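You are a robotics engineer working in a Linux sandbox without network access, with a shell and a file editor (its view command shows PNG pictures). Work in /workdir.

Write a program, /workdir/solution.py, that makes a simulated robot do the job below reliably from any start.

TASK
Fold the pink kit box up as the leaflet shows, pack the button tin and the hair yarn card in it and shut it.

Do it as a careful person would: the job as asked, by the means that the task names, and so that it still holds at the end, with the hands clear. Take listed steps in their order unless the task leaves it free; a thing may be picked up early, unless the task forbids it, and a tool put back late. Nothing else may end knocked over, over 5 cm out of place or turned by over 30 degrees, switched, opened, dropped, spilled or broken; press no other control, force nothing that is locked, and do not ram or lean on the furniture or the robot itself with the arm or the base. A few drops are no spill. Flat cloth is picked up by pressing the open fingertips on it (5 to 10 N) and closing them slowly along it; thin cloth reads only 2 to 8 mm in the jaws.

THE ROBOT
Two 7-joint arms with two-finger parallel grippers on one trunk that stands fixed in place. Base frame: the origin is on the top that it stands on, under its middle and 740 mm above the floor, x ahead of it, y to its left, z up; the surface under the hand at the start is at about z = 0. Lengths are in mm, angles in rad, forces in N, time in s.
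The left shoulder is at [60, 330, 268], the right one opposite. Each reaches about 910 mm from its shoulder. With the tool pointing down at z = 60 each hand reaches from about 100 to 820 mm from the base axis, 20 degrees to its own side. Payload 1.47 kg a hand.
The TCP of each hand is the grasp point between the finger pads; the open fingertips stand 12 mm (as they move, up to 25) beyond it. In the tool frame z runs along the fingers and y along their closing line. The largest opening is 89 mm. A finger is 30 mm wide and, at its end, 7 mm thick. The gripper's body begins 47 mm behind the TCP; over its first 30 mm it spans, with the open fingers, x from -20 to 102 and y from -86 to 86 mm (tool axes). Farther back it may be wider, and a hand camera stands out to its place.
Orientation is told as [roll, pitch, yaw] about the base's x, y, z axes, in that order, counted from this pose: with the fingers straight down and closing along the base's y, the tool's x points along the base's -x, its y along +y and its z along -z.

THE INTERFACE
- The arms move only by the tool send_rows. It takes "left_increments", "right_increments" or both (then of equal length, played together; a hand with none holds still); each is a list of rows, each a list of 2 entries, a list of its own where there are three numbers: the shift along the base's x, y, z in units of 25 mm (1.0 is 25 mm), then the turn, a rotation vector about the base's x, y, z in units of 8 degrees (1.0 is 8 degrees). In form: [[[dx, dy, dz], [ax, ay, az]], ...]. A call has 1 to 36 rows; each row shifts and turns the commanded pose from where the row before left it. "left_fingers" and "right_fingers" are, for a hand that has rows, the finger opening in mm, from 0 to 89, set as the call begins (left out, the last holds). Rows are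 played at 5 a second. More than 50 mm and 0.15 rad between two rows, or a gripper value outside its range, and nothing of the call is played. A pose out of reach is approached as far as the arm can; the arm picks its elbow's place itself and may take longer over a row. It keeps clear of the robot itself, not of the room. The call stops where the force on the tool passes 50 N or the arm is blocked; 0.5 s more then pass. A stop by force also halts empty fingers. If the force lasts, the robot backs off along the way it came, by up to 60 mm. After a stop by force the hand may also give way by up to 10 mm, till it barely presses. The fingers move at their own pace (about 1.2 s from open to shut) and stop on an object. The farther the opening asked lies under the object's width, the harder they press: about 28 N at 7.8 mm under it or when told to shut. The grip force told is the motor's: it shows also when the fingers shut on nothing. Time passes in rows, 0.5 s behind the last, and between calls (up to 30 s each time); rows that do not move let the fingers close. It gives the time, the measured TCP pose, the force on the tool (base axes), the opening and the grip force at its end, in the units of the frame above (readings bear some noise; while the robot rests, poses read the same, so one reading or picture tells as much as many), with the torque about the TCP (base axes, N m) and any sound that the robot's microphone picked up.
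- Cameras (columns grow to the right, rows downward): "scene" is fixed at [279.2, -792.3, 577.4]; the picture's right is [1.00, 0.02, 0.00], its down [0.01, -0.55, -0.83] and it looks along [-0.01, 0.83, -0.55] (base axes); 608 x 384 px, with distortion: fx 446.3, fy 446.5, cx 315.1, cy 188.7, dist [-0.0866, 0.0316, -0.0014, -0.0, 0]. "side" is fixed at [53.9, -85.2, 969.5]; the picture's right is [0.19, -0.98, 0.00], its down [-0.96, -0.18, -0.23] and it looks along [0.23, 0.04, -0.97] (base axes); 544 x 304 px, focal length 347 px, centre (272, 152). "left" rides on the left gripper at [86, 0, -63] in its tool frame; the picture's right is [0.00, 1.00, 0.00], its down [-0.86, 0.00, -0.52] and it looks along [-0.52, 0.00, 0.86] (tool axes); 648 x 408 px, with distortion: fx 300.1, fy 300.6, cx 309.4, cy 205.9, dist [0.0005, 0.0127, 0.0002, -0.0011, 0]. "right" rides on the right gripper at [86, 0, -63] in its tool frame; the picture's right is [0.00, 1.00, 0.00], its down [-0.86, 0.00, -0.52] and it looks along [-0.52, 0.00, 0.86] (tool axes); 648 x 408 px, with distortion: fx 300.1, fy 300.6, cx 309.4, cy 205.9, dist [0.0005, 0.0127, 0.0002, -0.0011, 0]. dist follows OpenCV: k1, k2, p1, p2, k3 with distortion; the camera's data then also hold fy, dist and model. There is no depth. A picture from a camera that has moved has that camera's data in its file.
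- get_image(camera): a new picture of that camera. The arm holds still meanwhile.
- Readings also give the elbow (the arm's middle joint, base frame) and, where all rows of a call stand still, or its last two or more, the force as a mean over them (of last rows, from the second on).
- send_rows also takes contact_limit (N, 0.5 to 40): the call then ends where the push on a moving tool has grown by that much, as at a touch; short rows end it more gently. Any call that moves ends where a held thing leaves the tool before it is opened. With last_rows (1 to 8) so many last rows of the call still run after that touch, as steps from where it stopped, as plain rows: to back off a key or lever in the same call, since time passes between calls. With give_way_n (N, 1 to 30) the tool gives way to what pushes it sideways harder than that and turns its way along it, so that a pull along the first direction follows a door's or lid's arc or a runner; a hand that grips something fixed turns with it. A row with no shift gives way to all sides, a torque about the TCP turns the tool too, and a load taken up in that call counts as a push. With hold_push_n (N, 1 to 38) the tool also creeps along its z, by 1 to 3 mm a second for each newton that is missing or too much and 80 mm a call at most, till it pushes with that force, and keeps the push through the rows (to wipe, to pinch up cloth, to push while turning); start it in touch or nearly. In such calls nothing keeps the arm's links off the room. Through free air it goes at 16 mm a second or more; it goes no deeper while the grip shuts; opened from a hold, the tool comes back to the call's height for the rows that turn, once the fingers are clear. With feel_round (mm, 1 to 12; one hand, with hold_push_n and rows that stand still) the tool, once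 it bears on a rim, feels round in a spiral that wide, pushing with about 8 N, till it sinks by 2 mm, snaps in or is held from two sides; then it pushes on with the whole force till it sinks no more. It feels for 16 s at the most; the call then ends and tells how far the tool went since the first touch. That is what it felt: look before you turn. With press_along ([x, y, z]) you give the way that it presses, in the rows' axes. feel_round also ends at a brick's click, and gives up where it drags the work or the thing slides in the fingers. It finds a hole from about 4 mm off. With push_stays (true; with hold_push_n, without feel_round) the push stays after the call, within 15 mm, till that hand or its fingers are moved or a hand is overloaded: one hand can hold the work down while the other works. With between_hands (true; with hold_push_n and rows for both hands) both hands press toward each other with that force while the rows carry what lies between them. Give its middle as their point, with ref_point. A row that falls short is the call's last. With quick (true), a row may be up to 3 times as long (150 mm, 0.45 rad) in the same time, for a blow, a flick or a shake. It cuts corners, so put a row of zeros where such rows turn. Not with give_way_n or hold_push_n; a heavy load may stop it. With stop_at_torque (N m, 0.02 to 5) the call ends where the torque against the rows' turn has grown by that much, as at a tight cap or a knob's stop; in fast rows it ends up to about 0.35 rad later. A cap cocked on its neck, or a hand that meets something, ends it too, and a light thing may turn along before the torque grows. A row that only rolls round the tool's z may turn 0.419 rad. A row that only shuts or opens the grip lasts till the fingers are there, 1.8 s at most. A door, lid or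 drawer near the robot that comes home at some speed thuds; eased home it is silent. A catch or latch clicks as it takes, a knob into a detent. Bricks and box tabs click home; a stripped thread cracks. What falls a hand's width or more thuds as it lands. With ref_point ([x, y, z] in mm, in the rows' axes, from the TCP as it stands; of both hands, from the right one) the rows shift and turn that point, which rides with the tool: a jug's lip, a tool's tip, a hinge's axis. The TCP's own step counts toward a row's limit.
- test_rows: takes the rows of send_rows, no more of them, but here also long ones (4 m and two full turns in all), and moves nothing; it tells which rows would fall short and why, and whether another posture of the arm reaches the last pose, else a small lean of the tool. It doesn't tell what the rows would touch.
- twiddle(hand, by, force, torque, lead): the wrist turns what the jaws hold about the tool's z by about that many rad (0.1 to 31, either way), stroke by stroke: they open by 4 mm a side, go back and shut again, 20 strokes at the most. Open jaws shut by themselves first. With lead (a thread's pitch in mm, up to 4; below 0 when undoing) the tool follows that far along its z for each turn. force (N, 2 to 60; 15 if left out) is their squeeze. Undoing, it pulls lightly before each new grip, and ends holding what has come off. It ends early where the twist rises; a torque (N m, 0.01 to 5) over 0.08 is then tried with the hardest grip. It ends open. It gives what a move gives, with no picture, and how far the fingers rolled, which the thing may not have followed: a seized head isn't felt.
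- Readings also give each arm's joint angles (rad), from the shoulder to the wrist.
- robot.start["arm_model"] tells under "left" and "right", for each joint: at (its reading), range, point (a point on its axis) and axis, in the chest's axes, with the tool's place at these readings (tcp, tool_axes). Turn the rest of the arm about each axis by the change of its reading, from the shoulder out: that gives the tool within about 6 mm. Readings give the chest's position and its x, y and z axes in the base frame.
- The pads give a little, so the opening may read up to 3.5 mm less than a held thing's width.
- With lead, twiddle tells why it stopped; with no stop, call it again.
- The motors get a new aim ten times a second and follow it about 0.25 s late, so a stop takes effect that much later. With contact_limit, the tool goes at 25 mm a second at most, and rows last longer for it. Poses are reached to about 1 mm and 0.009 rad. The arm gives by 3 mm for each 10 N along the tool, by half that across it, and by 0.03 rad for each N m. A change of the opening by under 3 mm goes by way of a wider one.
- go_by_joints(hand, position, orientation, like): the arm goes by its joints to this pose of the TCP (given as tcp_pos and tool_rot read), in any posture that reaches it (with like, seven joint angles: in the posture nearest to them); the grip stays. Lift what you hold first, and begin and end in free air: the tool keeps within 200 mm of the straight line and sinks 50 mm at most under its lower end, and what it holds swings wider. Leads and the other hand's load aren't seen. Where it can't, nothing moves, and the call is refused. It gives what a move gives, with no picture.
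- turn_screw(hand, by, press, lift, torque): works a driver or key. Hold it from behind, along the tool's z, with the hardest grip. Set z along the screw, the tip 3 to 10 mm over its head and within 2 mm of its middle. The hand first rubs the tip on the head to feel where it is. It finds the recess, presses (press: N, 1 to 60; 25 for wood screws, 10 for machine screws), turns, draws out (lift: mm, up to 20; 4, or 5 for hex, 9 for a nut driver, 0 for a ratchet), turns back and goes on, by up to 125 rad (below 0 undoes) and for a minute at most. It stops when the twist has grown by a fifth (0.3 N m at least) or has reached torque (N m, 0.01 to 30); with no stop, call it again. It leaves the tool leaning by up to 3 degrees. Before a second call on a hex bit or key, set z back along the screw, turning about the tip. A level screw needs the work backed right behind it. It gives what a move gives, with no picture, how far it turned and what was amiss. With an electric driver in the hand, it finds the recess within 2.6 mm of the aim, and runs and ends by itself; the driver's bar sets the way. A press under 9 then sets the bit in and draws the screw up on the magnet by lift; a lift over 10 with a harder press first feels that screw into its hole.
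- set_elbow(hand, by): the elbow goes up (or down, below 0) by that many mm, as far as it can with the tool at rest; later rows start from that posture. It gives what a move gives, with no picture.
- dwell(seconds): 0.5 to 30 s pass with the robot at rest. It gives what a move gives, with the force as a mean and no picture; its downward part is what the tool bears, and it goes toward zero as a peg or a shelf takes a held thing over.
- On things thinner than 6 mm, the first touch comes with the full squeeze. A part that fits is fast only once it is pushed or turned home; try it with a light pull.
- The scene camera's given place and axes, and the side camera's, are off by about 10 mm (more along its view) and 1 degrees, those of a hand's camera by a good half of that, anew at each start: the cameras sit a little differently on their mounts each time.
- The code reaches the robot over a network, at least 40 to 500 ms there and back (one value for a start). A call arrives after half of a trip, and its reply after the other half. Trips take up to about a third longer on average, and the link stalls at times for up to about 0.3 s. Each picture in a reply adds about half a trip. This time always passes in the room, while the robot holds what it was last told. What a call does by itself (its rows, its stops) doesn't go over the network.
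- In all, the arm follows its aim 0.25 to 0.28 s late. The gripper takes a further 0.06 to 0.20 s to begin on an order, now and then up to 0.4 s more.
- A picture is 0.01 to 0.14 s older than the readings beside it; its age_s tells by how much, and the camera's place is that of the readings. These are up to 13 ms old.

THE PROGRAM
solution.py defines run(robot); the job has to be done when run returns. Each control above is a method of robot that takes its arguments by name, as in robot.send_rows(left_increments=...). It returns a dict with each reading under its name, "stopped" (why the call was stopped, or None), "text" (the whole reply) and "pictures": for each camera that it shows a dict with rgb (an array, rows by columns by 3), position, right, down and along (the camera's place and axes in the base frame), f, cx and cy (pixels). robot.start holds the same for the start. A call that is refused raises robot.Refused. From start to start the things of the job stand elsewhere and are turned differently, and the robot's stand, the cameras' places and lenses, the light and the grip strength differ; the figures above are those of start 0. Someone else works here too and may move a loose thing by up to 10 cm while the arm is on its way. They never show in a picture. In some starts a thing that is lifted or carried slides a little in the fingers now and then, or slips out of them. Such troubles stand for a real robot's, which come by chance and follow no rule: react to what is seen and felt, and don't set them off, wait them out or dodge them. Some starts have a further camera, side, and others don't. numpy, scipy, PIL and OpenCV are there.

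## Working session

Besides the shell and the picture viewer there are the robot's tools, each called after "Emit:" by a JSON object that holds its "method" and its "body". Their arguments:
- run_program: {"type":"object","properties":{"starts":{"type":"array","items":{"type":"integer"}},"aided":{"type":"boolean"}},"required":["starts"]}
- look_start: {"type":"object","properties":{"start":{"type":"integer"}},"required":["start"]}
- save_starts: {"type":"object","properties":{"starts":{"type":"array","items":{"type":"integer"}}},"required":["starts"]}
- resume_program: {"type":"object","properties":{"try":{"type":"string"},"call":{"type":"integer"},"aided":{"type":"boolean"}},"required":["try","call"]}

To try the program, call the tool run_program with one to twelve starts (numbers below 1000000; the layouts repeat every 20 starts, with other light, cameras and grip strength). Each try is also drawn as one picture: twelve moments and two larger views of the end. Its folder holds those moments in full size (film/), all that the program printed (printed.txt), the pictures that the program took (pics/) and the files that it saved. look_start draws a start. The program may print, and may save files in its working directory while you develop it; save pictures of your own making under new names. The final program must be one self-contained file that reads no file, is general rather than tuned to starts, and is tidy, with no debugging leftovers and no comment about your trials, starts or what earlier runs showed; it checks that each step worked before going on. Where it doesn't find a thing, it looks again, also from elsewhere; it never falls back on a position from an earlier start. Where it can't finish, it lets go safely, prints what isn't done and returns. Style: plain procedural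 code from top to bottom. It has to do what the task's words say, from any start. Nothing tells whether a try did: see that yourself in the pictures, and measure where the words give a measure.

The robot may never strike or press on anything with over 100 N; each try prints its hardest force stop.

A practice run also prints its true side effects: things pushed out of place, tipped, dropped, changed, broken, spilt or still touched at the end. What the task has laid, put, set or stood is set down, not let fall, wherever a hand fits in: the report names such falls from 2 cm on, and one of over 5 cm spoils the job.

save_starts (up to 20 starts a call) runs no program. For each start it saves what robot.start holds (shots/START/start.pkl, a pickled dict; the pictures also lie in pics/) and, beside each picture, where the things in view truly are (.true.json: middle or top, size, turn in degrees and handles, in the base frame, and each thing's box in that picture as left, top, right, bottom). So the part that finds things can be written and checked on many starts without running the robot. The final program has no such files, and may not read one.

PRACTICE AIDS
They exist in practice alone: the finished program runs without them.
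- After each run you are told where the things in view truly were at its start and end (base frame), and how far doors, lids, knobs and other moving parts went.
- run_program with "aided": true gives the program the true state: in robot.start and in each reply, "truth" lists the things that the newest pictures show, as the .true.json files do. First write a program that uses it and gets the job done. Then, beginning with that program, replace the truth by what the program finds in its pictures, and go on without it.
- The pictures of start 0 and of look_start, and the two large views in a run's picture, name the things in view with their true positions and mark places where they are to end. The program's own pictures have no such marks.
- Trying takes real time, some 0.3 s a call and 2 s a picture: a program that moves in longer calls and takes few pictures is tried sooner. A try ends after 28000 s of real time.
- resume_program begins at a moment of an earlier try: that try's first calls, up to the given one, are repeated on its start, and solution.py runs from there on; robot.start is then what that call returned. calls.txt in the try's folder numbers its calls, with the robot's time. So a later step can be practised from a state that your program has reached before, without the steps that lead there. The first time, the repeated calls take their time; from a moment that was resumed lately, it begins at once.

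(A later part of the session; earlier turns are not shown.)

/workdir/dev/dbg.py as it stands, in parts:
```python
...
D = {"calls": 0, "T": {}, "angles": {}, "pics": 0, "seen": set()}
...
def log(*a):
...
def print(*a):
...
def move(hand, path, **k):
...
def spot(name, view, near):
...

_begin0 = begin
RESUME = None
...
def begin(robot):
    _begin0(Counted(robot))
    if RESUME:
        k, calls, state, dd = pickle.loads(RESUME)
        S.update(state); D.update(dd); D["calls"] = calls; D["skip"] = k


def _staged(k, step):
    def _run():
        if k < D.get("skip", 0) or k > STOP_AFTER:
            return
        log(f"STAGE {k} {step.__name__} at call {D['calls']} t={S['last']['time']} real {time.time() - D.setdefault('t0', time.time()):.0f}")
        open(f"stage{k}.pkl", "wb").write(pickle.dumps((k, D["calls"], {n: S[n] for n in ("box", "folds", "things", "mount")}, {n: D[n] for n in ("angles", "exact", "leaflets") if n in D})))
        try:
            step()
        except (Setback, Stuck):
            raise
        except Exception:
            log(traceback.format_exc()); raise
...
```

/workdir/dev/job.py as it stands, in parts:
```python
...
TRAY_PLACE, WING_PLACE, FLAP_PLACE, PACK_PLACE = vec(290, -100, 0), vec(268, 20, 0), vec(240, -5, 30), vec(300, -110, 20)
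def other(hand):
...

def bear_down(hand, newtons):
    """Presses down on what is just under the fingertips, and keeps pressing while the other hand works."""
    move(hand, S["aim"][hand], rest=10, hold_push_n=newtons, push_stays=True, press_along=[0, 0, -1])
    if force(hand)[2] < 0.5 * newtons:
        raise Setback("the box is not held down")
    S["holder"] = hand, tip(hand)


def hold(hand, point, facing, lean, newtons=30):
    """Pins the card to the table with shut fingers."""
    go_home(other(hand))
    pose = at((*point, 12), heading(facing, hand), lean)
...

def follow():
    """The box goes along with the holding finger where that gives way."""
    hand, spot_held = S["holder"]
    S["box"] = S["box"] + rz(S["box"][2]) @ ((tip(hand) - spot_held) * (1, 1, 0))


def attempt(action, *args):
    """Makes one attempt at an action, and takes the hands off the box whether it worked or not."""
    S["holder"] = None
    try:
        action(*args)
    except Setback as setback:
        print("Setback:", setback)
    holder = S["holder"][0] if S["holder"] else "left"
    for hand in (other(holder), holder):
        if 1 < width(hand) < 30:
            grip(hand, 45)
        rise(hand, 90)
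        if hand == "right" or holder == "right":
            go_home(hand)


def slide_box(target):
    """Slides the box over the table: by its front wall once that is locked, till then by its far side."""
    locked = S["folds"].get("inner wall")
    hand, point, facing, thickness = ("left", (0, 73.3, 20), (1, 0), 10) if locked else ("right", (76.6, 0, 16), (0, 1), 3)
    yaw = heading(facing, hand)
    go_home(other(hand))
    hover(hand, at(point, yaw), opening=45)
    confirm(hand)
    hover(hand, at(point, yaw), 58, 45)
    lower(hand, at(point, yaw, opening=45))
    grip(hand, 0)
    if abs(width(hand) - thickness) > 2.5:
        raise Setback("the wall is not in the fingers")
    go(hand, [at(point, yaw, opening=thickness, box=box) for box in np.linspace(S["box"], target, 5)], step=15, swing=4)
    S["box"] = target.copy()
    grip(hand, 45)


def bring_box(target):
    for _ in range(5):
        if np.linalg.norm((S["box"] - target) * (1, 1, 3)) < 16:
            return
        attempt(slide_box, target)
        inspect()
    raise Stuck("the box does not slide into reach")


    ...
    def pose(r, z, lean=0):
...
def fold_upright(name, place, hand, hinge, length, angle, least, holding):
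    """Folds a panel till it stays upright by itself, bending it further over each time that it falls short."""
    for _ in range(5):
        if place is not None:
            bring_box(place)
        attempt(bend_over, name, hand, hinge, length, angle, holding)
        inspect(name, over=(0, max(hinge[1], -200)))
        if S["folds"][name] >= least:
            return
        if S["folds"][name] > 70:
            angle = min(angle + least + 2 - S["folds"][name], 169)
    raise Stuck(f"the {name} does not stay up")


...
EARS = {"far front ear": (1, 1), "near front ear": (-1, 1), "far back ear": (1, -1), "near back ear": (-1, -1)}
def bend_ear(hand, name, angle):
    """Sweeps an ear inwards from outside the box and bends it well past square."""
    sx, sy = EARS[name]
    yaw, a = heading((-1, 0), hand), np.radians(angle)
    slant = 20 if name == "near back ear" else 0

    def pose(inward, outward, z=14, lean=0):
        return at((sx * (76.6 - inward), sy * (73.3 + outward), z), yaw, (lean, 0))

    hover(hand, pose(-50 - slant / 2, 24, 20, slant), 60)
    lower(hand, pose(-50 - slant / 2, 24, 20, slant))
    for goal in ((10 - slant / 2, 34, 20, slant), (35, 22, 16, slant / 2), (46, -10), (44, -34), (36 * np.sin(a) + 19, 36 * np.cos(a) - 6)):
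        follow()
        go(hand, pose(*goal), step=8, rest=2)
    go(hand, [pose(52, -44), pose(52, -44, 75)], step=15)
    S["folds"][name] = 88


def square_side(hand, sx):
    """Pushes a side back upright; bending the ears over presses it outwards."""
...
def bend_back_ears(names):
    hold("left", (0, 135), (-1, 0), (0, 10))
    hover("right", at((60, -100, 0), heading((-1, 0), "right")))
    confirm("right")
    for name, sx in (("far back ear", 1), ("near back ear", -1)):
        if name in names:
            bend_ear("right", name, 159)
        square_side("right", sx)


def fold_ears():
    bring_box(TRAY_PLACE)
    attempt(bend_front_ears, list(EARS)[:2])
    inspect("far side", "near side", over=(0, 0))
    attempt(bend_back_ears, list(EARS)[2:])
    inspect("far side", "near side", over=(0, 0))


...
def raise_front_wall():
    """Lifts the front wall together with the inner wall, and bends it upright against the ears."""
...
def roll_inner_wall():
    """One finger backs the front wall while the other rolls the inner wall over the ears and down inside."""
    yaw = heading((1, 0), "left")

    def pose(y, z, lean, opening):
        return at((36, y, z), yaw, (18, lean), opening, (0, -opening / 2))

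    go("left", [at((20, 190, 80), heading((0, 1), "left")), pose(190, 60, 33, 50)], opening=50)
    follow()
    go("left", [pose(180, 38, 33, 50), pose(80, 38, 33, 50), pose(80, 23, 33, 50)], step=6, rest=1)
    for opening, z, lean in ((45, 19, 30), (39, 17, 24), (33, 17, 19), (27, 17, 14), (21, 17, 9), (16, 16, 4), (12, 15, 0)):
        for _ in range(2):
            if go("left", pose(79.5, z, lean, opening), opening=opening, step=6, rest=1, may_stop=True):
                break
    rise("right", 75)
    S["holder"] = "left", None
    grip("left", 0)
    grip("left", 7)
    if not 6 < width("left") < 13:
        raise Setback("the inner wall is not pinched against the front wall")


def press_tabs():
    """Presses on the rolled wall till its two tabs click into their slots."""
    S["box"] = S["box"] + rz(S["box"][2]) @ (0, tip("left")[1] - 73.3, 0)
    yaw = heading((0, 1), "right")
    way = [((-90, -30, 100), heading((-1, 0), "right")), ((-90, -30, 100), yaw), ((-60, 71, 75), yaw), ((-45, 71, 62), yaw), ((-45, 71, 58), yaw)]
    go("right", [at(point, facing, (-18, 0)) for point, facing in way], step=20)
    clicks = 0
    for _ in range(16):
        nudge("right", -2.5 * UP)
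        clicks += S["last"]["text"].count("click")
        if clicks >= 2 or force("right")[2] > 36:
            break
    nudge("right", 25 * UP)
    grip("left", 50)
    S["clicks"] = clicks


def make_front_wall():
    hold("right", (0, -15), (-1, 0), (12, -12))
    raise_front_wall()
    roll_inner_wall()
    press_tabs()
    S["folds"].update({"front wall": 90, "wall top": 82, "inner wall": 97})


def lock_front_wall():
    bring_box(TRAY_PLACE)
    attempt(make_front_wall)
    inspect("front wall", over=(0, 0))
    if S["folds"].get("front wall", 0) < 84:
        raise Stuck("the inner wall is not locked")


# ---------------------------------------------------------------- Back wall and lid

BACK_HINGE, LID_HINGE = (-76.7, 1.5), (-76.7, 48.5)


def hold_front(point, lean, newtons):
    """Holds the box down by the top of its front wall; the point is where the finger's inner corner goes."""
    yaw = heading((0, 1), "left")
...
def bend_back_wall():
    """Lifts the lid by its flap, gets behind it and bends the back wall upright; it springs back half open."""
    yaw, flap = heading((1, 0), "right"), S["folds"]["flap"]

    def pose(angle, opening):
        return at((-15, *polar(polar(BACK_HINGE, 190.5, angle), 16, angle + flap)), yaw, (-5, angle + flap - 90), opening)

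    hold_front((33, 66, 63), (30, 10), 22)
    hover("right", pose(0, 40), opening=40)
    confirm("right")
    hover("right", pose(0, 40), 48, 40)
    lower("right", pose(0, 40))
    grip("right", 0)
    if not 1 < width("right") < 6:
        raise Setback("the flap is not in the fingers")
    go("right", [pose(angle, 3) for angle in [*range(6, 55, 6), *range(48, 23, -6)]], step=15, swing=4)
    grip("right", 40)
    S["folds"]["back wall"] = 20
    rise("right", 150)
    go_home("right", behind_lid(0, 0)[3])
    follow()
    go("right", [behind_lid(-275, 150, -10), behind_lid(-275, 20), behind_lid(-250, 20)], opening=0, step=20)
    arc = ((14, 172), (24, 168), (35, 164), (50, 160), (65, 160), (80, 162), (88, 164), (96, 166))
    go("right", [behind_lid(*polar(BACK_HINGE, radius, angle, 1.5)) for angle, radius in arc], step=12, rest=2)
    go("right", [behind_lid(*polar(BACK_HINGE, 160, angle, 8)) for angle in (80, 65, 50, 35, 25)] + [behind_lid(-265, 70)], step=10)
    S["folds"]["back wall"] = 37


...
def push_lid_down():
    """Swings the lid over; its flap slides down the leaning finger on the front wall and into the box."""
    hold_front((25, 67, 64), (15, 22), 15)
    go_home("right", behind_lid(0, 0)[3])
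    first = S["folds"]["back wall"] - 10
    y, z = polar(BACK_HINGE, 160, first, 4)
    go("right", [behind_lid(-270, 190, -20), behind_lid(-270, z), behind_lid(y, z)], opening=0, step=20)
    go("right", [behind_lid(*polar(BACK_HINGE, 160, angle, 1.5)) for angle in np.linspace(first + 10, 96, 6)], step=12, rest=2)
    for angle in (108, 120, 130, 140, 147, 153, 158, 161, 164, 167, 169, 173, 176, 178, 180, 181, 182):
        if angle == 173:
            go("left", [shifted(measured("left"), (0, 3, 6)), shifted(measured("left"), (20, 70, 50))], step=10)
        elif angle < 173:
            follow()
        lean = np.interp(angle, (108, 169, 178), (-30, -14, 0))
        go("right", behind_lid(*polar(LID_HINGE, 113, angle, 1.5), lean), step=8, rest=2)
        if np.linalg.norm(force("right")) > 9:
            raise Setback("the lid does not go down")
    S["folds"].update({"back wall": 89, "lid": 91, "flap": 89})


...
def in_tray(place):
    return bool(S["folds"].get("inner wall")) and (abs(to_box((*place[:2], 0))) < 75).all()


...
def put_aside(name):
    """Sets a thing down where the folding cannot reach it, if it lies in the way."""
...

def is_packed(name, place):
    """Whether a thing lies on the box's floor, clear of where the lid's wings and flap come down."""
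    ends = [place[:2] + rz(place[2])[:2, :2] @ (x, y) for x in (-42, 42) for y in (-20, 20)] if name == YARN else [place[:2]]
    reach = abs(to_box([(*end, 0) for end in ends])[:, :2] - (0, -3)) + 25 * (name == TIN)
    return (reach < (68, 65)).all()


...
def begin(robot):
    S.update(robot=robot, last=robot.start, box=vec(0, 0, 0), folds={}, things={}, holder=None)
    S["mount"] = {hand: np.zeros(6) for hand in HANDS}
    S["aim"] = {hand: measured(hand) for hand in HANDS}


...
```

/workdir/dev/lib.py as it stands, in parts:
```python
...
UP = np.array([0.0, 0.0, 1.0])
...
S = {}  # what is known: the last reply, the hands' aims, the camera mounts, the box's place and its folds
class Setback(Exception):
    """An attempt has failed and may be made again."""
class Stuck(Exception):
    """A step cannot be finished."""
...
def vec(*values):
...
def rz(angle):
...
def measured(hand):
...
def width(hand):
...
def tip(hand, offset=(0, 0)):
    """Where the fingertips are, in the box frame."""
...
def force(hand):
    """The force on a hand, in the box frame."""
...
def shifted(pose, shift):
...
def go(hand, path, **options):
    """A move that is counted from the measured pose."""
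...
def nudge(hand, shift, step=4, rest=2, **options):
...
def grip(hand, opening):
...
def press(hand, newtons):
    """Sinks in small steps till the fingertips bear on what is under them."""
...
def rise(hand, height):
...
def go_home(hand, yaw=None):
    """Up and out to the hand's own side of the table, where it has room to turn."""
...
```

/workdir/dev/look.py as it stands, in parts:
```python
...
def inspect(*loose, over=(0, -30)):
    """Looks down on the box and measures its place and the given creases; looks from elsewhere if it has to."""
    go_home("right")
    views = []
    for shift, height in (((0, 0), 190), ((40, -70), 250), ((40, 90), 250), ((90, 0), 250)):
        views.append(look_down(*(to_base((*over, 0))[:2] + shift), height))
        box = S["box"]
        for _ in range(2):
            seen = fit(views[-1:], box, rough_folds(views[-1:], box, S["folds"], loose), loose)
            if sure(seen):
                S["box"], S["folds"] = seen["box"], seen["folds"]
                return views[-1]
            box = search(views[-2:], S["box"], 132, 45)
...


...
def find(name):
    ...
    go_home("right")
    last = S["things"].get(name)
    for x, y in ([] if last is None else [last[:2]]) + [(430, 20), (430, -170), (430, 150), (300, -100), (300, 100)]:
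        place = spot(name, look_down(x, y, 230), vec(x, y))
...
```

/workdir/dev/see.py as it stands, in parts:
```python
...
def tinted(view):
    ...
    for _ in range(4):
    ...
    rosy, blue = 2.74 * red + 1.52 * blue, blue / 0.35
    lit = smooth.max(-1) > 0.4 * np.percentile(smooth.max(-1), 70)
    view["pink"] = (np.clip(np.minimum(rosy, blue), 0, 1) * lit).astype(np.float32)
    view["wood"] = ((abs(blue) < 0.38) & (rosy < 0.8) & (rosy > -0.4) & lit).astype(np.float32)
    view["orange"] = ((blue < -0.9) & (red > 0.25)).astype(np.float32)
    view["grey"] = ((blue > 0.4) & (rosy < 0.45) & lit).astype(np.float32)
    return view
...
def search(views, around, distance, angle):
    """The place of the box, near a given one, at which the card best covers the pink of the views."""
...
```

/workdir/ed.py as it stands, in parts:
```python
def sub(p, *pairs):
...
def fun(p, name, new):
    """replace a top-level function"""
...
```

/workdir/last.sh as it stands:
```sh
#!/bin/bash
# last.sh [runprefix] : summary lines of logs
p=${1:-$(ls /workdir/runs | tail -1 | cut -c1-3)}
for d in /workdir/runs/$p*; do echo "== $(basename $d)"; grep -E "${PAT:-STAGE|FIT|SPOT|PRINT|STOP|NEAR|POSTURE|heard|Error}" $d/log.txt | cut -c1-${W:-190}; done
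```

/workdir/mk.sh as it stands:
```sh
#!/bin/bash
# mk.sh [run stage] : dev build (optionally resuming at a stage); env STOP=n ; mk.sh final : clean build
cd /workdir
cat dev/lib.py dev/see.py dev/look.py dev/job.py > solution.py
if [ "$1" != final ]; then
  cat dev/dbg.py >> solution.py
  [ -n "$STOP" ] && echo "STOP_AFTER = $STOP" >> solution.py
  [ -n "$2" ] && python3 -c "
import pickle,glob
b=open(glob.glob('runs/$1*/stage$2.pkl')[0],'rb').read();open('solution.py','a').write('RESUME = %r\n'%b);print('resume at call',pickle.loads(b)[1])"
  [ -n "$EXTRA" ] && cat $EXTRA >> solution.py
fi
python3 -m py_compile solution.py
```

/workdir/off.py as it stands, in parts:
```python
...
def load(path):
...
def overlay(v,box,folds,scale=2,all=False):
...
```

View /workdir/v/m.png

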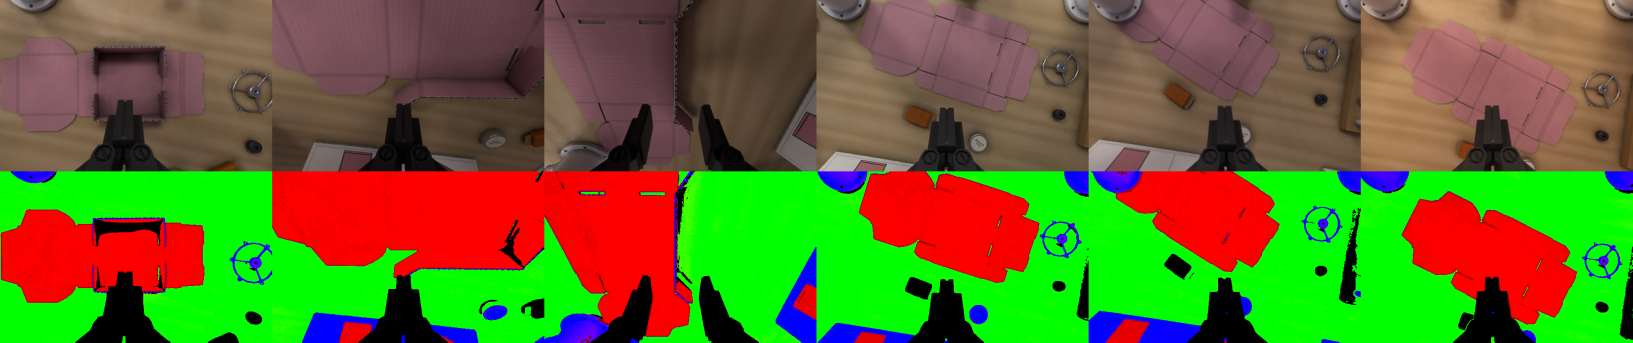

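```bash
cd /workdir; python3 - <<'E'
exec(open('/workdir/ed.py').read())
sub('see',('''    lit = smooth.max(-1) > 0.4 * np.percentile(smooth.max(-1), 70)
    view["pink"] = (np.clip(np.minimum(rosy, blue), 0, 1) * lit).astype(np.float32)
''','''    free = smooth.max(-1) > 0.36 * np.percentile(smooth.max(-1), 70)  # the black fingers fill the picture's lower part
    free[:int(view["cy"]) + 15] = True
    view["pink"] = (np.clip(np.minimum(rosy, blue), 0, 1) * free).astype(np.float32)
'''),('(rosy < 0.45) & lit)','(rosy < 0.45) & free)'),('(rosy > -0.4) & lit)','(rosy > -0.4) & free)'))
sub('look',('[(430, 20), (430, -170), (430, 150), (300, -100), (300, 100)]','[(480, 40), (480, -150), (480, 170), (330, -100), (330, 100), (400, -280)]'),
('''                S["box"], S["folds"] = seen["box"], seen["folds"]
                return views[-1]''','''                S.update(box=seen["box"], folds=seen["folds"], view=views[-1])
                return'''))
fun('job','bear_down','''
def bear_down(hand, newtons):
    """Presses down on what is just under the fingertips, and keeps pressing while the other hand works."""
    go(hand, shifted(measured(hand), -16 * UP), step=4, contact_limit=5, may_stop=True)
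    nudge(hand, -UP * 0.25 * max(0.0, newtons - 4 - force(hand)[2]))
    press(hand, 0.8 * newtons)
    move(hand, S["aim"][hand], rest=3, hold_push_n=newtons, push_stays=True, press_along=[0, 0, -1])
    if force(hand)[2] < 0.5 * newtons:
        raise Setback("the box is not held down")
    S["holder"], S["held at"] = hand, tip(hand)
''')
fun('job','follow','''
def follow():
    """The box goes along with the holding finger where that gives way."""
    S["box"] = S["box"] + rz(S["box"][2]) @ ((tip(S["holder"]) - S["held at"]) * (1, 1, 0))
''')
fun('job','attempt','''
def attempt(action, *args):
    """Makes one attempt at an action, and takes the hands off the box whether it worked or not."""
    S["holder"] = "left"
    try:
        worked = action(*args) is not False
    except Setback as setback:
        print("Setback:", setback)
        worked = False
    for hand in (other(S["holder"]), S["holder"]):
        if 1 < width(hand) < 30:
            grip(hand, 45)
        rise(hand, 90)
        if "right" in (hand, S["holder"]):
            go_home(hand)
    return worked
''')
sub('job',('''    S["holder"] = "left", None
''','''    S["holder"] = "left"
'''),('''    S["clicks"] = clicks
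''','''    return clicks
'''),
('''def bring_box(target):
    for _ in range(5):
''','''def bring_box(target):
    keep_clear()
    for _ in range(5):
'''),
('''        if place is not None:
            bring_box(place)
''','''        bring_box(S["box"] if place is None else place)
'''),
('''    for name, sx in (("far back ear", 1), ("near back ear", -1)):
        if name in names:
            bend_ear("right", name, 159)
        square_side("right", sx)
''','''    for name, sx in (("far back ear", 1), ("near back ear", -1)):
        if name in names:
            bend_ear("right", name, 159)
        square_side("right", sx)
'''),
('''    go(hand, [pose(52, -44), pose(52, -44, 75)], step=15)
    S["folds"][name] = 88
''','''    go(hand, [pose(52, -44), pose(52, -44, 75)], step=15)
    S["folds"][name] = 86
'''))
fun('job','fold_ears','''
def open_ears():
    """Measures the sides and the ears, and tells which ears are not folded in yet."""
    inspect("far side", "near side", over=(10, 0))
    angles = {name: ear_angle(S["view"], name) for name in EARS}
    S["folds"].update({name: angle or 0 for name, angle in angles.items()})
    return [name for name in EARS if S["folds"][name] < 70]


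def fold_ears():
    names = list(EARS)
    for _ in range(4):
        bring_box(TRAY_PLACE)
        if any("front" in name for name in names):
            attempt(bend_front_ears, [name for name in names if "front" in name])
            inspect("far side", "near side", over=(10, 0))
        attempt(bend_back_ears, names)
        names = open_ears()
        if not names and min(S["folds"]["far side"], S["folds"]["near side"]) > 87:
            return
    raise Stuck("the ears do not stay folded in")
''')
fun('job','make_front_wall','''
def make_front_wall():
    hold("right", (0, -15), (-1, 0), (12, -12))
    if S["folds"].get("front wall", 0) < 25:
        raise_front_wall()
    roll_inner_wall()
    return press_tabs() >= 2
''')
fun('job','lock_front_wall','''
def lock_front_wall():
    for _ in range(4):
        bring_box(TRAY_PLACE)
        clicked = attempt(make_front_wall)
        if clicked:
            S["folds"].update({"front wall": 90, "wall top": 82, "inner wall": 97})
            inspect("front wall", over=(0, 0))
        else:
            inspect("front wall", "wall top", "inner wall", over=(0, 0))
        S["locked"] = clicked and S["folds"]["front wall"] > 84
        if S["locked"]:
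            return
    raise Stuck("the inner wall does not lock")
''')
sub('job',('''    locked = S["folds"].get("inner wall")
    hand, point, facing, thickness = ("left", (0, 73.3, 20), (1, 0), 10) if locked else''','''    hand, point, facing, thickness = ("left", (0, 73.3, 20), (1, 0), 10) if S["locked"] else'''),
('return bool(S["folds"].get("inner wall")) and','return S["locked"] and'),
('things={}, holder=None)','things={}, holder="left", locked=False)'),
('''def is_packed(name, place):''','''def keep_clear():
    """Puts a thing aside again if the last look at the box shows that it has been moved."""
    for name, place in list(S["things"].items()):
        seen = spot(name, S["view"], place)
        if seen is not None and not in_tray(seen) and np.linalg.norm(seen[:2] - place[:2]) > 20:
            S["things"][name] = seen
            put_aside(name)
            inspect()


def is_packed(name, place):'''),
('''    hold_front((25, 67, 64), (15, 22), 15)''','''    hold_front((25, 67, 62), (15, 22), 15)'''),
('hold_front((33, 66, 63), (30, 10), 22)','hold_front((33, 66, 62), (30, 10), 22)'))
sub('dbg',('("box", "folds", "things", "mount")','("box", "folds", "things", "mount", "locked")'),
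('''        S.update(state); D.update(dd); D["calls"] = calls; D["skip"] = k
''','''        S.update(state); D.update(dd); D["calls"] = calls; D["skip"] = k
        S.setdefault("locked", k > 4)
        if k > 1:
            inspect()
'''),
('''real {time.time() - D.setdefault('t0', time.time()):.0f}")''','''real {time.time() - D.setdefault('t0', time.time()):.0f} clock {time.strftime('%H:%M:%S')}")'''),
('''_begin0 = begin''','''_ear0 = ear_angle


def ear_angle(view, name):
    r = _ear0(view, name)
    log(f"  FIT ear {name} {r} ({D.get('exact', {}).get(name)})")
    return r


_begin0 = begin'''))
E
./mk.sh; grep -n "holder" dev/job.py | head -20
```

```text
21:    S["holder"], S["held at"] = hand, tip(hand)
35:    S["box"] = S["box"] + rz(S["box"][2]) @ ((tip(S["holder"]) - S["held at"]) * (1, 1, 0))
40:    S["holder"] = "left"
46:    for hand in (other(S["holder"]), S["holder"]):
50:        if "right" in (hand, S["holder"]):
274:    S["holder"] = "left"
531:    S.update(robot=robot, last=robot.start, box=vec(0, 0, 0), folds={}, things={}, holder="left", locked=False)
```

Emit:
{"method": "run_program", "body": {"starts": [7,0,6], "aided": true}}

```text
start 7: the program crashed; ended at 597 s after 245 calls; force stops 0; side effects: kit box is still touched; picture: runs/041_start7/film.png
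truly, at the start (base frame, mm): pink kit box middle [283.0, -113.0, 2.0], turned 166.0 degrees; button tin middle [521.0, 6.0, 10.0], turned 100.0 degrees; pink kit box inside top [283.0, -114.0, 3.0], turned 166.0 degrees; hair yarn card middle [473.0, -210.0, 10.0], turned -64.0 degrees; kit box leaflet middle [678.0, -223.0, 133.0], turned -99.0 degrees; pink kit box inner wall middle [322.0, 36.0, 2.0], turned to 0.0 degrees (shut 90.0, open 0.0); pink kit box wall top middle [315.0, 11.0, 2.0], turned to -0.0 degrees (shut 90.0, open 0.0); pink kit box left lid wing middle [321.0, -327.0, 2.0], turned to 0.0 degrees (shut 90.0, open 0.0); pink kit box left front ear middle [406.0, -38.0, 2.0], turned to -0.0 degrees (shut 90.0, open 0.0); thumb nut middle [440.0, 184.0, 8.0], turned -99.0 degrees; pink kit box front wall middle [308.0, -15.0, 2.0], turned to -0.0 degrees (shut 90.0, open 0.0); thread guide ring middle [315.0, 189.0, 6.0], turned -99.0 degrees; pink kit box left back ear middle [355.0, -234.0, 2.0], turned to 0.0 degrees (shut 90.0, open 0.0); thick mast rod middle [445.0, 275.0, 54.0], turned -99.0 degrees; spool pin middle [390.0, 283.0, 40.0], turned -99.0 degrees; white mast rod middle [499.0, 266.0, 53.0], turned -99.0 degrees
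truly, at the end (base frame, mm): pink kit box middle [297.0, -102.0, 1.0], turned -179.0 degrees; button tin middle [521.0, 6.0, 10.0], turned 100.0 degrees; pink kit box inside top [297.0, -103.0, 3.0], turned -179.0 degrees; hair yarn card middle [513.0, 107.0, 10.0], turned -65.0 degrees; pink kit box left back ear middle [347.0, -176.0, 24.0], turned to 85.9 degrees (shut 90.0, open 0.0); pink kit box left side middle [373.0, -100.0, 25.0], turned to 91.9 degrees (shut 90.0, open 0.0); pink kit box right back ear middle [249.0, -178.0, 24.0], turned to 85.8 degrees (shut 90.0, open 0.0); pink kit box right side middle [221.0, -103.0, 25.0], turned to 91.7 degrees (shut 90.0, open 0.0); pink kit box back wall middle [298.0, -202.0, 2.0], turned to 0.2 degrees (shut 90.0, open 0.0); pink kit box left front ear middle [342.0, -26.0, 24.0], turned to 85.8 degrees (shut 90.0, open 0.0); pink kit box right front ear middle [249.0, -27.0, 24.0], turned to 85.9 degrees (shut 90.0, open 0.0); pink kit box front wall middle [295.0, -1.0, 2.0], turned to 0.2 degrees (shut 90.0, open 0.0); pink kit box inner wall middle [294.0, 52.0, 2.0], turned to 0.7 degrees (shut 90.0, open 0.0); pink kit box wall top middle [295.0, 25.0, 2.0], turned to -0.7 degrees (shut 90.0, open 0.0); thread guide ring middle [315.0, 189.0, 6.0], turned -99.0 degrees; pink kit box lid middle [300.0, -297.0, 2.0], turned to -0.1 degrees (shut 90.0, open 0.0)
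truly, parts that move: pink kit box inner wall turns from 90 (shut) to 0 (open) degrees: 0 at the start, 0 to 1.2 on the way, 0.7 at the end; pink kit box wall top turns from 90 (shut) to 0 (open) degrees: -0 at the start, -1 to 0.1 on the way, -0.7 at the end; pink kit box left lid wing turns from 90 (shut) to 0 (open) degrees: 0 at the start, 0 to 0 on the way, 0 at the end; pink kit box left front ear turns from 90 (shut) to 0 (open) degrees: -0 at the start, -74.6 to 159.7 on the way, 85.8 at the end; pink kit box front wall turns from 90 (shut) to 0 (open) degrees: -0 at the start, -0.1 to 0.2 on the way, 0.2 at the end; pink kit box left back ear turns from 90 (shut) to 0 (open) degrees: 0 at the start, -74.5 to 161.5 on the way, 85.9 at the end; pink kit box left side turns from 90 (shut) to 0 (open) degrees: -0 at the start, -0 to 159.7 on the way, 91.9 at the end; pink kit box right front ear turns from 90 (shut) to 0 (open) degrees: -0 at the start, -70.9 to 160 on the way, 85.9 at the end
call last):
  File "<frozen runpy>", line 203, in _run_module_as_main
  File "<frozen runpy>", line 88, in _run_code
  File "solution.py", line 1071, in run
    step()
    ~~~~^^
  File "solution.py", line 1277, in _run
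    step()
    ~~~~^^
  File "solution.py", line 840, in lock_front_wall
    clicked = attempt(make_front_wall)
  File "solution.py", line 573, in attempt
    worked = action(*args) is not False
             ~~~~~~^^^^^^^
  File "solution.py", line 832, in make_front_wall
    raise_front_wall()
    ~~~~~~~~~~~~~~~~^^
  File "solution.py", line 779, in raise_front_wall
    confirm("left")
    ~~~~~~~^^^^^^^^
  File "solution.py", line 516, in confirm
    seen = fit([picture(hand)], S["box"], S["folds"], spans=(12, 6, 3, 3))
                ~~~~~~~^^^^^^
  File "solution.py", line 460, in picture
    return tinted({**S["robot"].get_image(camera=hand)["pictures"][hand], "hand": hand})
                     ~~~~~~~~~~~~~~~~~~~~^^^^^^^^^^^^^
  File "solution.py", line 1147, in call
    cv2.imwrite(f"v{D['calls']:04d}.png", r["pictures"][k["camera"]]["rgb"][:, :, ::-1]); json.dump(v, open(f"v{D['calls']:04d}.json", "w"))
                                                                                          ~~~~~~~~~^^^^^^^^^^^^^^^^^^^^^^^^^^^^^^^^^^^^^^^^^
    for chunk in iterable:
                 ^^^^^^^^
    yield from _iterencode_dict(o, _current_indent_level)
    yield from chunks
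    yield from chunks
    o = _default(o)
    raise TypeError(f'Object of type {o.__class__.__name__} '
                    f'is not JSON serializable')
TypeError: Object of type int64 is not JSON serializable

start 0: the program ran to its end; ended at 80 s after 31 calls; force stops 0; side effects: none; picture: runs/041_start0/film.png
truly, at the start (base frame, mm): pink kit box middle [216.0, 17.0, 2.0], turned 163.0 degrees; button tin middle [448.0, 39.0, 10.0], turned -126.0 degrees; pink kit box inside top [216.0, 15.0, 3.0], turned 163.0 degrees; hair yarn card middle [381.0, -122.0, 10.0], turned -110.0 degrees; kit box leaflet middle [607.0, -152.0, 133.0], turned -99.0 degrees; pink kit box left front ear middle [342.0, 85.0, 2.0], turned to -0.0 degrees (shut 90.0, open 0.0); thumb nut middle [370.0, 255.0, 8.0], turned -99.0 degrees; white mast rod middle [428.0, 337.0, 53.0], turned -99.0 degrees; thick mast rod middle [374.0, 345.0, 54.0], turned -99.0 degrees; pink kit box inner wall middle [261.0, 164.0, 2.0], turned to 0.0 degrees (shut 90.0, open 0.0); pink kit box wall top middle [253.0, 139.0, 2.0], turned to -0.0 degrees (shut 90.0, open 0.0); pink kit box left back ear middle [282.0, -108.0, 2.0], turned to 0.0 degrees (shut 90.0, open 0.0); pink kit box left side middle [312.0, -12.0, 2.0], turned to -0.0 degrees (shut 90.0, open 0.0); pink kit box front wall middle [246.0, 113.0, 2.0], turned to -0.0 degrees (shut 90.0, open 0.0); spool pin middle [320.0, 354.0, 40.0], turned -99.0 degrees; pink kit box left lid wing middle [244.0, -199.0, 2.0], turned to 0.0 degrees (shut 90.0, open 0.0)
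truly, at the end (base frame, mm): pink kit box middle [216.0, 17.0, 2.0], turned 163.0 degrees; button tin middle [448.0, 39.0, 10.0], turned -126.0 degrees; pink kit box inside top [216.0, 15.0, 3.0], turned 163.0 degrees; hair yarn card middle [381.0, -122.0, 10.0], turned -110.0 degrees; white mast rod middle [428.0, 337.0, 53.0], turned -99.0 degrees; thick mast rod middle [374.0, 345.0, 54.0], turned -99.0 degrees; thumb nut middle [370.0, 255.0, 8.0], turned -99.0 degrees; spool pin middle [320.0, 354.0, 40.0], turned -99.0 degrees; pin block middle [329.0, 352.0, 10.0], turned -99.0 degrees; kit box leaflet middle [607.0, -152.0, 133.0], turned -99.0 degrees; spool pin middle [275.0, 361.0, 40.0], turned -99.0 degrees; pink kit box left front ear middle [342.0, 85.0, 2.0], turned to -0.0 degrees (shut 90.0, open 0.0); thread stand leaflet middle [683.0, 453.0, 133.0], turned -99.0 degrees; pink kit box inner wall middle [261.0, 164.0, 2.0], turned to 0.0 degrees (shut 90.0, open 0.0); thread guide ring middle [244.0, 260.0, 6.0], turned -99.0 degrees; spool pin middle [231.0, 368.0, 40.0], turned -99.0 degrees
truly, parts that move: pink kit box left front ear turns from 90 (shut) to 0 (open) degrees: -0 at the start, -0 to -0 on the way, -0 at the end; pink kit box inner wall turns from 90 (shut) to 0 (open) degrees: 0 at the start, 0 to 0 on the way, 0 at the end; pink kit box wall top turns from 90 (shut) to 0 (open) degrees: -0 at the start, -0 to -0 on the way, -0 at the end; pink kit box left back ear turns from 90 (shut) to 0 (open) degrees: 0 at the start, 0 to 0 on the way, 0 at the end; pink kit box left side turns from 90 (shut) to 0 (open) degrees: -0 at the start, -0 to -0 on the way, -0 at the end; pink kit box front wall turns from 90 (shut) to 0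 (open) degrees: -0 at the start, -0 to -0 on the way, -0 at the end; pink kit box left lid wing turns from 90 (shut) to 0 (open) degrees: 0 at the start, 0 to 0 on the way, 0 at the end; pink kit box back wall turns from 90 (shut) to 0 (open) degrees: -0 at the start, -0 to -0 on the way, -0 at the end
Stopped: the left hand was stopped: out of reach. Not done: find the blank, clear the table, fold the sides, fold the ears, lock the front wall, fold the wings and the flap, raise the back wall, pack the tin and the yarn card, shut the lid.

start 6: the program crashed; ended at 551 s after 272 calls; force stops 0; side effects: kit box is still touched; picture: runs/041_start6/film.png
truly, at the start (base frame, mm): pink kit box middle [256.0, 39.0, 2.0], turned 137.0 degrees; button tin middle [434.0, 7.0, 10.0], turned -99.0 degrees; pink kit box inside top [255.0, 38.0, 3.0], turned 137.0 degrees; hair yarn card middle [344.0, -187.0, 10.0], turned -75.0 degrees; pink kit box inner wall middle [361.0, 152.0, 2.0], turned to 0.0 degrees (shut 90.0, open 0.0); pink kit box left front ear middle [399.0, 46.0, 2.0], turned to -0.0 degrees (shut 90.0, open 0.0); pink kit box wall top middle [343.0, 132.0, 2.0], turned to -0.0 degrees (shut 90.0, open 0.0); pink kit box front wall middle [324.0, 113.0, 2.0], turned to -0.0 degrees (shut 90.0, open 0.0); thumb nut middle [370.0, 255.0, 8.0], turned -99.0 degrees; white mast rod middle [428.0, 337.0, 53.0], turned -99.0 degrees; thick mast rod middle [374.0, 345.0, 54.0], turned -99.0 degrees; kit box leaflet middle [607.0, -152.0, 133.0], turned -99.0 degrees; pink kit box left side middle [330.0, -29.0, 2.0], turned to -0.0 degrees (shut 90.0, open 0.0); pink kit box right front ear middle [252.0, 182.0, 2.0], turned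 to -0.0 degrees (shut 90.0, open 0.0); spool pin middle [320.0, 354.0, 40.0], turned -99.0 degrees; thread guide ring middle [244.0, 260.0, 6.0], turned -99.0 degrees
truly, at the end (base frame, mm): pink kit box middle [299.0, -97.0, 1.0], turned -180.0 degrees; button tin middle [465.0, 219.0, 10.0], turned -103.0 degrees; pink kit box inside top [299.0, -99.0, 3.0], turned -180.0 degrees; hair yarn card middle [535.0, 155.0, 10.0], turned -75.0 degrees; pink kit box left back ear middle [349.0, -173.0, 25.0], turned to 83.3 degrees (shut 90.0, open 0.0); pink kit box left side middle [375.0, -97.0, 25.0], turned to 90.0 degrees (shut 90.0, open 0.0); pink kit box right back ear middle [249.0, -173.0, 25.0], turned to 84.3 degrees (shut 90.0, open 0.0); pink kit box right side middle [222.0, -98.0, 25.0], turned to 89.9 degrees (shut 90.0, open 0.0); pink kit box back wall middle [299.0, -198.0, 1.0], turned to 0.2 degrees (shut 90.0, open 0.0); pink kit box left front ear middle [346.0, -20.0, 25.0], turned to 82.9 degrees (shut 90.0, open 0.0); pink kit box right front ear middle [251.0, -21.0, 25.0], turned to 84.1 degrees (shut 90.0, open 0.0); pink kit box front wall middle [298.0, 3.0, 2.0], turned to 0.2 degrees (shut 90.0, open 0.0); pink kit box inner wall middle [298.0, 56.0, 2.0], turned to 0.8 degrees (shut 90.0, open 0.0); pink kit box wall top middle [298.0, 30.0, 2.0], turned to -0.8 degrees (shut 90.0, open 0.0); pink kit box lid middle [299.0, -293.0, 2.0], turned to -0.1 degrees (shut 90.0, open 0.0); pink kit box left lid wing middle [389.0, -295.0, 2.0], turned to 0.0 degrees (shut 90.0, open 0.0)
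truly, parts that move: pink kit box inner wall turns from 90 (shut) to 0 (open) degrees: 0 at the start, 0 to 1.2 on the way, 0.8 at the end; pink kit box left front ear turns from 90 (shut) to 0 (open) degrees: -0 at the start, -71.6 to 158.4 on the way, 82.9 at the end; pink kit box wall top turns from 90 (shut) to 0 (open) degrees: -0 at the start, -1 to 0.1 on the way, -0.8 at the end; pink kit box front wall turns from 90 (shut) to 0 (open) degrees: -0 at the start, -0.1 to 0.2 on the way, 0.2 at the end; pink kit box left side turns from 90 (shut) to 0 (open) degrees: -0 at the start, -0 to 158.8 on the way, 90 at the end; pink kit box right front ear turns from 90 (shut) to 0 (open) degrees: -0 at the start, -73.3 to 159.9 on the way, 84.1 at the end; pink kit box left back ear turns from 90 (shut) to 0 (open) degrees: 0 at the start, -71.6 to 159 on the way, 83.3 at the end; pink kit box back wall turns from 90 (shut) to 0 (open) degrees: -0 at the start, -0.1 to 0.3 on the way, 0.2 at the end
call last):
  File "<frozen runpy>", line 203, in _run_module_as_main
  File "<frozen runpy>", line 88, in _run_code
  File "solution.py", line 1071, in run
    step()
    ~~~~^^
  File "solution.py", line 1277, in _run
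    step()
    ~~~~^^
  File "solution.py", line 840, in lock_front_wall
    clicked = attempt(make_front_wall)
  File "solution.py", line 573, in attempt
    worked = action(*args) is not False
             ~~~~~~^^^^^^^
  File "solution.py", line 832, in make_front_wall
    raise_front_wall()
    ~~~~~~~~~~~~~~~~^^
  File "solution.py", line 779, in raise_front_wall
    confirm("left")
    ~~~~~~~^^^^^^^^
  File "solution.py", line 516, in confirm
    seen = fit([picture(hand)], S["box"], S["folds"], spans=(12, 6, 3, 3))
                ~~~~~~~^^^^^^
  File "solution.py", line 460, in picture
    return tinted({**S["robot"].get_image(camera=hand)["pictures"][hand], "hand": hand})
                     ~~~~~~~~~~~~~~~~~~~~^^^^^^^^^^^^^
  File "solution.py", line 1147, in call
    cv2.imwrite(f"v{D['calls']:04d}.png", r["pictures"][k["camera"]]["rgb"][:, :, ::-1]); json.dump(v, open(f"v{D['calls']:04d}.json", "w"))
                                                                                          ~~~~~~~~~^^^^^^^^^^^^^^^^^^^^^^^^^^^^^^^^^^^^^^^^^
    for chunk in iterable:
                 ^^^^^^^^
    yield from _iterencode_dict(o, _current_indent_level)
    yield from chunks
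    yield from chunks
    o = _default(o)
    raise TypeError(f'Object of type {o.__class__.__name__} '
                    f'is not JSON serializable')
TypeError: Object of type int64 is not JSON serializable
```

```bash
cd /workdir; PAT="STAGE" ./last.sh 041; tail -12 runs/041_start0/log.txt | cut -c1-200;  PAT="FIT|SPOT|NEAR|PRINT" W=130 ./last.sh 041_start6
```

```text
== 041_start0
STAGE 0 calibrate at call 0 t=0.0 real -0 clock 23:42:50
== 041_start6
STAGE 0 calibrate at call 0 t=0.0 real -0 clock 23:42:50
STAGE 1 clear_table at call 25 t=51.8 real 76 clock 23:44:06
STAGE 2 fold_sides at call 87 t=170.4 real 251 clock 23:47:02
STAGE 3 fold_ears at call 194 t=375.8 real 557 clock 23:52:07
STAGE 4 lock_front_wall at call 263 t=520.4 real 757 clock 23:55:27
== 041_start7
STAGE 0 calibrate at call 0 t=0.0 real -0 clock 23:42:50
STAGE 1 clear_table at call 26 t=62.0 real 77 clock 23:44:07
STAGE 2 fold_sides at call 56 t=141.4 real 182 clock 23:45:52
STAGE 3 fold_ears at call 166 t=390.9 real 559 clock 23:52:09
STAGE 4 lock_front_wall at call 236 t=562.4 real 792 clock 23:56:02
[17] calibrate | r 221.2 -46.9 120.3 F -0.1 0.5 -0.1   
[19] calibrate | r 270.2 2.6 119.6 F -0.2 0.1 0.1   
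[21] calibrate | r 319.1 -47.2 119.0 F -0.1 -0.1 -0.1   
[23] calibrate | r 270.3 -98.1 120.5 F -0.1 -0.2 -0.3   
[25] calibrate/go_home | r 500.2 -399.3 242.8 F -0.8 0.3 0.0 e564   
  FIT [25] calibrate l 175.9 -97.2 158.7 err -4.9 -121.0 175.7 ag 0.31 n559 d0.28 | 
[26] hover/go_home | l 478.1 240.5 242.9 F 0.4 0.7 -0.5 e541   
[27] look_down/hover | l 369.1 19.3 233.0 F -0.1 -0.2 0.2 e507   
[29] look_down/hover | l 371.2 -73.0 232.3 F 0.4 0.5 0.2 e404 POSTURE 3.1 -1.1 -1.6 1.3 -0.6 1.8 -1.8 z404  ['left hand out of reach, approached as far as the arm can: row 4 (row 4: joint 1 at its end
PRINT Stopped: the left hand was stopped: out of reach. Not done: find the blank, clear the table, fold the sides, fold the ears, lock the front wall, fold the wings and the flap, raise the back wall,
[30] go_home | l 479.2 240.9 241.5 F -0.4 -0.3 -0.3 e416 POSTURE 2.0 -1.1 -1.1 2.0 -1.0 1.7 -2.2 z416   
[31] go_home | l 479.3 240.2 241.6 F -0.5 -1.0 0.3 e562  ['left hand out of reach, approached as far as the arm can: row 1'] 
== 041_start6
  FIT [25] calibrate l 256.2 40.1 -42.8 err -0.6 0.9 0.2 ag 0.96 n2024 d0.10 | 
  SPOT [28] hair yarn card 352.4 -185.0 94.4 ([344.0, -187.0, 10.0], -75.0, 0)
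  SPOT [36] hair yarn card 343.6 -184.2 104.9 ([344.0, -187.0, 10.0], -75.0, 0)
  SPOT [38] hair yarn card 342.9 -183.8 104.0 ([344.0, -187.0, 10.0], -75.0, 0)
  SPOT [48] hair yarn card 534.5 155.9 104.0 ([535.0, 155.0, 10.0], -75.0, 0)
  SPOT [51] button tin 432.0 7.0 0.0 ([434.0, 7.0, 10.0], -99.0, 0)
  SPOT [58] button tin 433.0 7.0 0.0 ([434.0, 7.0, 10.0], -99.0, 0)
  SPOT [60] button tin 432.0 7.0 0.0 ([434.0, 7.0, 10.0], -99.0, 0)
PRINT Setback: the button tin is not in the fingers
  SPOT [66] button tin 402.0 -75.0 0.0 ([404.0, -76.0, 10.0], -103.0, 0)
  SPOT [73] button tin 403.0 -75.0 0.0 ([404.0, -76.0, 10.0], -103.0, 0)
  SPOT [75] button tin 403.0 -75.0 0.0 ([404.0, -76.0, 10.0], -103.0, 0)
  SPOT [84] button tin 463.0 219.0 0.0 ([465.0, 219.0, 10.0], -103.0, 0)
  FIT [87] inspect l 256.8 40.7 -42.8 err -0.7 1.5 -0.1 ag 0.89 n187 d0.17 | 
  SPOT [87] hair yarn card None ([535.0, 155.0, 10.0], -75.0, 0)
  SPOT [87] button tin None ([465.0, 219.0, 10.0], -103.0, 0)
  FIT [99] confirm r 255.7 39.5 -42.7 err -1.4 0.2 0.3 ag 0.96 n221 d0.16 | 
  FIT [134] inspect l 257.4 39.2 -43.2 err -0.5 1.4 -0.0 ag 0.89 n164 d0.27 fs 89.8(89.3)+-0.4 | 
  SPOT [134] hair yarn card None ([535.0, 155.0, 10.0], -75.0, 0)
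  SPOT [134] button tin 463.0 219.0 0.0 ([465.0, 219.0, 10.0], -103.0, 0)
  FIT [139] confirm r 257.0 38.1 -43.3 err -0.1 0.3 -0.1 ag 0.88 n147 d0.32 | 
  FIT [148] inspect l 291.0 -98.0 -0.4 err 0.3 0.5 -0.2 ag 0.92 n241 d0.16 | 
  FIT [158] confirm l 292.0 -95.5 -0.5 err -0.3 2.0 -0.2 ag 0.92 n167 d0.21 | 
  FIT [194] inspect l 293.3 -96.5 0.2 err -0.8 0.5 0.2 ag 0.85 n197 d0.18 ns 90.2(88.9)+-0.3 | 
  SPOT [194] hair yarn card 521.0 155.0 90.0 ([535.0, 155.0, 10.0], -75.0, 0)
  SPOT [194] button tin None ([465.0, 219.0, 10.0], -103.0, 0)
  FIT [204] confirm l 294.8 -94.4 0.2 err -0.2 2.2 0.1 ag 0.84 n110 d0.20 | 
  NEAR left {'hands': (2, '2/10', [[0, -36, -52], [0, 36, -52]])}
  NEAR left {'mast': (-10, '4/5', [[88, 0, -68]])}
  NEAR left {'mast': (-11, '0/7', [[88, 0, -68]])}
  FIT [226] inspect l 295.6 -96.2 0.3 err -0.6 0.4 0.0 ag 0.91 n211 d0.19 fs 81.9(81.6)+-0.3 ns 83.3(81.7)+-0.3 | 
  FIT [234] confirm r 296.9 -98.1 0.2 err 0.2 -0.7 -0.0 ag 0.81 n79 d0.37 | 
  FIT [263] inspect l 297.7 -97.3 -0.1 err 0.5 1.5 -0.1 ag 0.94 n272 d0.17 fs 92.3(90.1)+-0.3 ns 90.1(89.9)+-0.3 | 
  FIT ear far front ear 83 (82.9)
  FIT ear near front ear 85 (84.1)
  FIT ear far back ear 83 (83.3)
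  FIT ear near back ear 84 (84.4)
  SPOT [263] hair yarn card 524.7 156.6 92.6 ([535.0, 155.0, 10.0], -75.0, 0)
  SPOT [263] button tin None ([465.0, 219.0, 10.0], -103.0, 0)
```

```bash
cd /workdir; cat > /tmp/t11.py <<'E'
exec(open('/workdir/off.py').read())
S['folds']={}
V=[load(f) for f in sorted(glob.glob('runs/041_start0/v*.png'))[:11]]
print(V[0]['tbox'])
for vs in (V[:2],V[:6],V):
    t=time.time();print(search(vs,vec(270,-70,0),204,180),time.time()-t)
cv2.imwrite('v/m.png',np.hstack([overlay(v,np.array(v['tbox']),{},1) for v in V[:2]]))
E
python3 /tmp/t11.py; python3 - <<'E'
import pickle,glob
s=pickle.load(open(glob.glob('/workdir/shots/0/start.pkl')[0],'rb'))
for h in ('left','right'):
    print(h,[ (j['range']) for j in s['arm_model'][h]['joints']] if 'joints' in s['arm_model'][h] else s['arm_model'][h])
E
```

```text
[216.0, 17.2, -17.217990988884736]
[186. -94. 160.] 1.4887239933013916
[174. -94. 160.] 1.8229401111602783
[186. -94. 165.] 2.1025564670562744
left {'at': [0.79901, -0.14608, -0.31276, 2.16456, -0.04992, 1.11684, -2.63056], 'range': [[-3.05433, 3.05433], [-2.02458, 2.05949], [-3.05433, 3.05433], [-0.05236, 3.15905], [-3.05433, 3.05433], [-1.65806, 3.10669], [-3.05433, 3.05433]], 'point': [[60.0, 330.0, 0.0], [60.0, 330.0, 0.0], [30.2, 360.6, 289.9], [76.3, 336.4, 297.2], [376.2, 172.6, 216.5], [376.2, 172.6, 216.5], [442.5, 135.4, 119.5]], 'axis': [[0.0, 0.0, -1.0], [0.7166, 0.6975, 0.0], [0.1016, -0.1044, -0.9893], [0.4696, 0.8818, -0.0448], [-0.7838, 0.4397, 0.4387], [0.4892, 0.8721, 0.0], [0.0001, -0.0001, 1.0]], 'slides': [False, False, False, False, False, False, False], 'tcp': [442.5, 135.4, -30.3], 'tool_axes': [[-1.0, 0.0002, 0.0001], [0.0002, 1.0, 0.0001], [-0.0001, 0.0001, -1.0]]}
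right {'at': [1.16361, -0.26878, -0.66392, 2.16002, -0.17645, 1.20061, -2.5597], 'range': [[-3.05433, 3.05433], [-2.02458, 2.05949], [-3.05433, 3.05433], [-0.05236, 3.15905], [-3.05433, 3.05433], [-1.65806, 3.10669], [-3.05433, 3.05433]], 'point': [[60.0, -330.0, 0.0], [60.0, -330.0, 0.0], [29.2, -401.5, 282.5], [74.7, -377.7, 293.5], [372.0, -198.4, 240.7], [372.0, -198.4, 240.7], [435.5, -156.6, 143.7]], 'axis': [[0.0, 0.0, 1.0], [-0.9182, 0.396, 0.0], [-0.1052, -0.2439, 0.9641], [-0.4879, 0.8574, 0.1637], [0.7789, 0.5123, -0.3618], [-0.5495, 0.8355, 0.0], [-0.0001, 0.0, -1.0]], 'slides': [False, False, False, False, False, False, False], 'tcp': [435.4, -156.6, -6.1], 'tool_axes': [[-1.0, 0.0001, 0.0001], [0.0001, 1.0, 0.0], [-0.0001, 0.0, -1.0]]}
```

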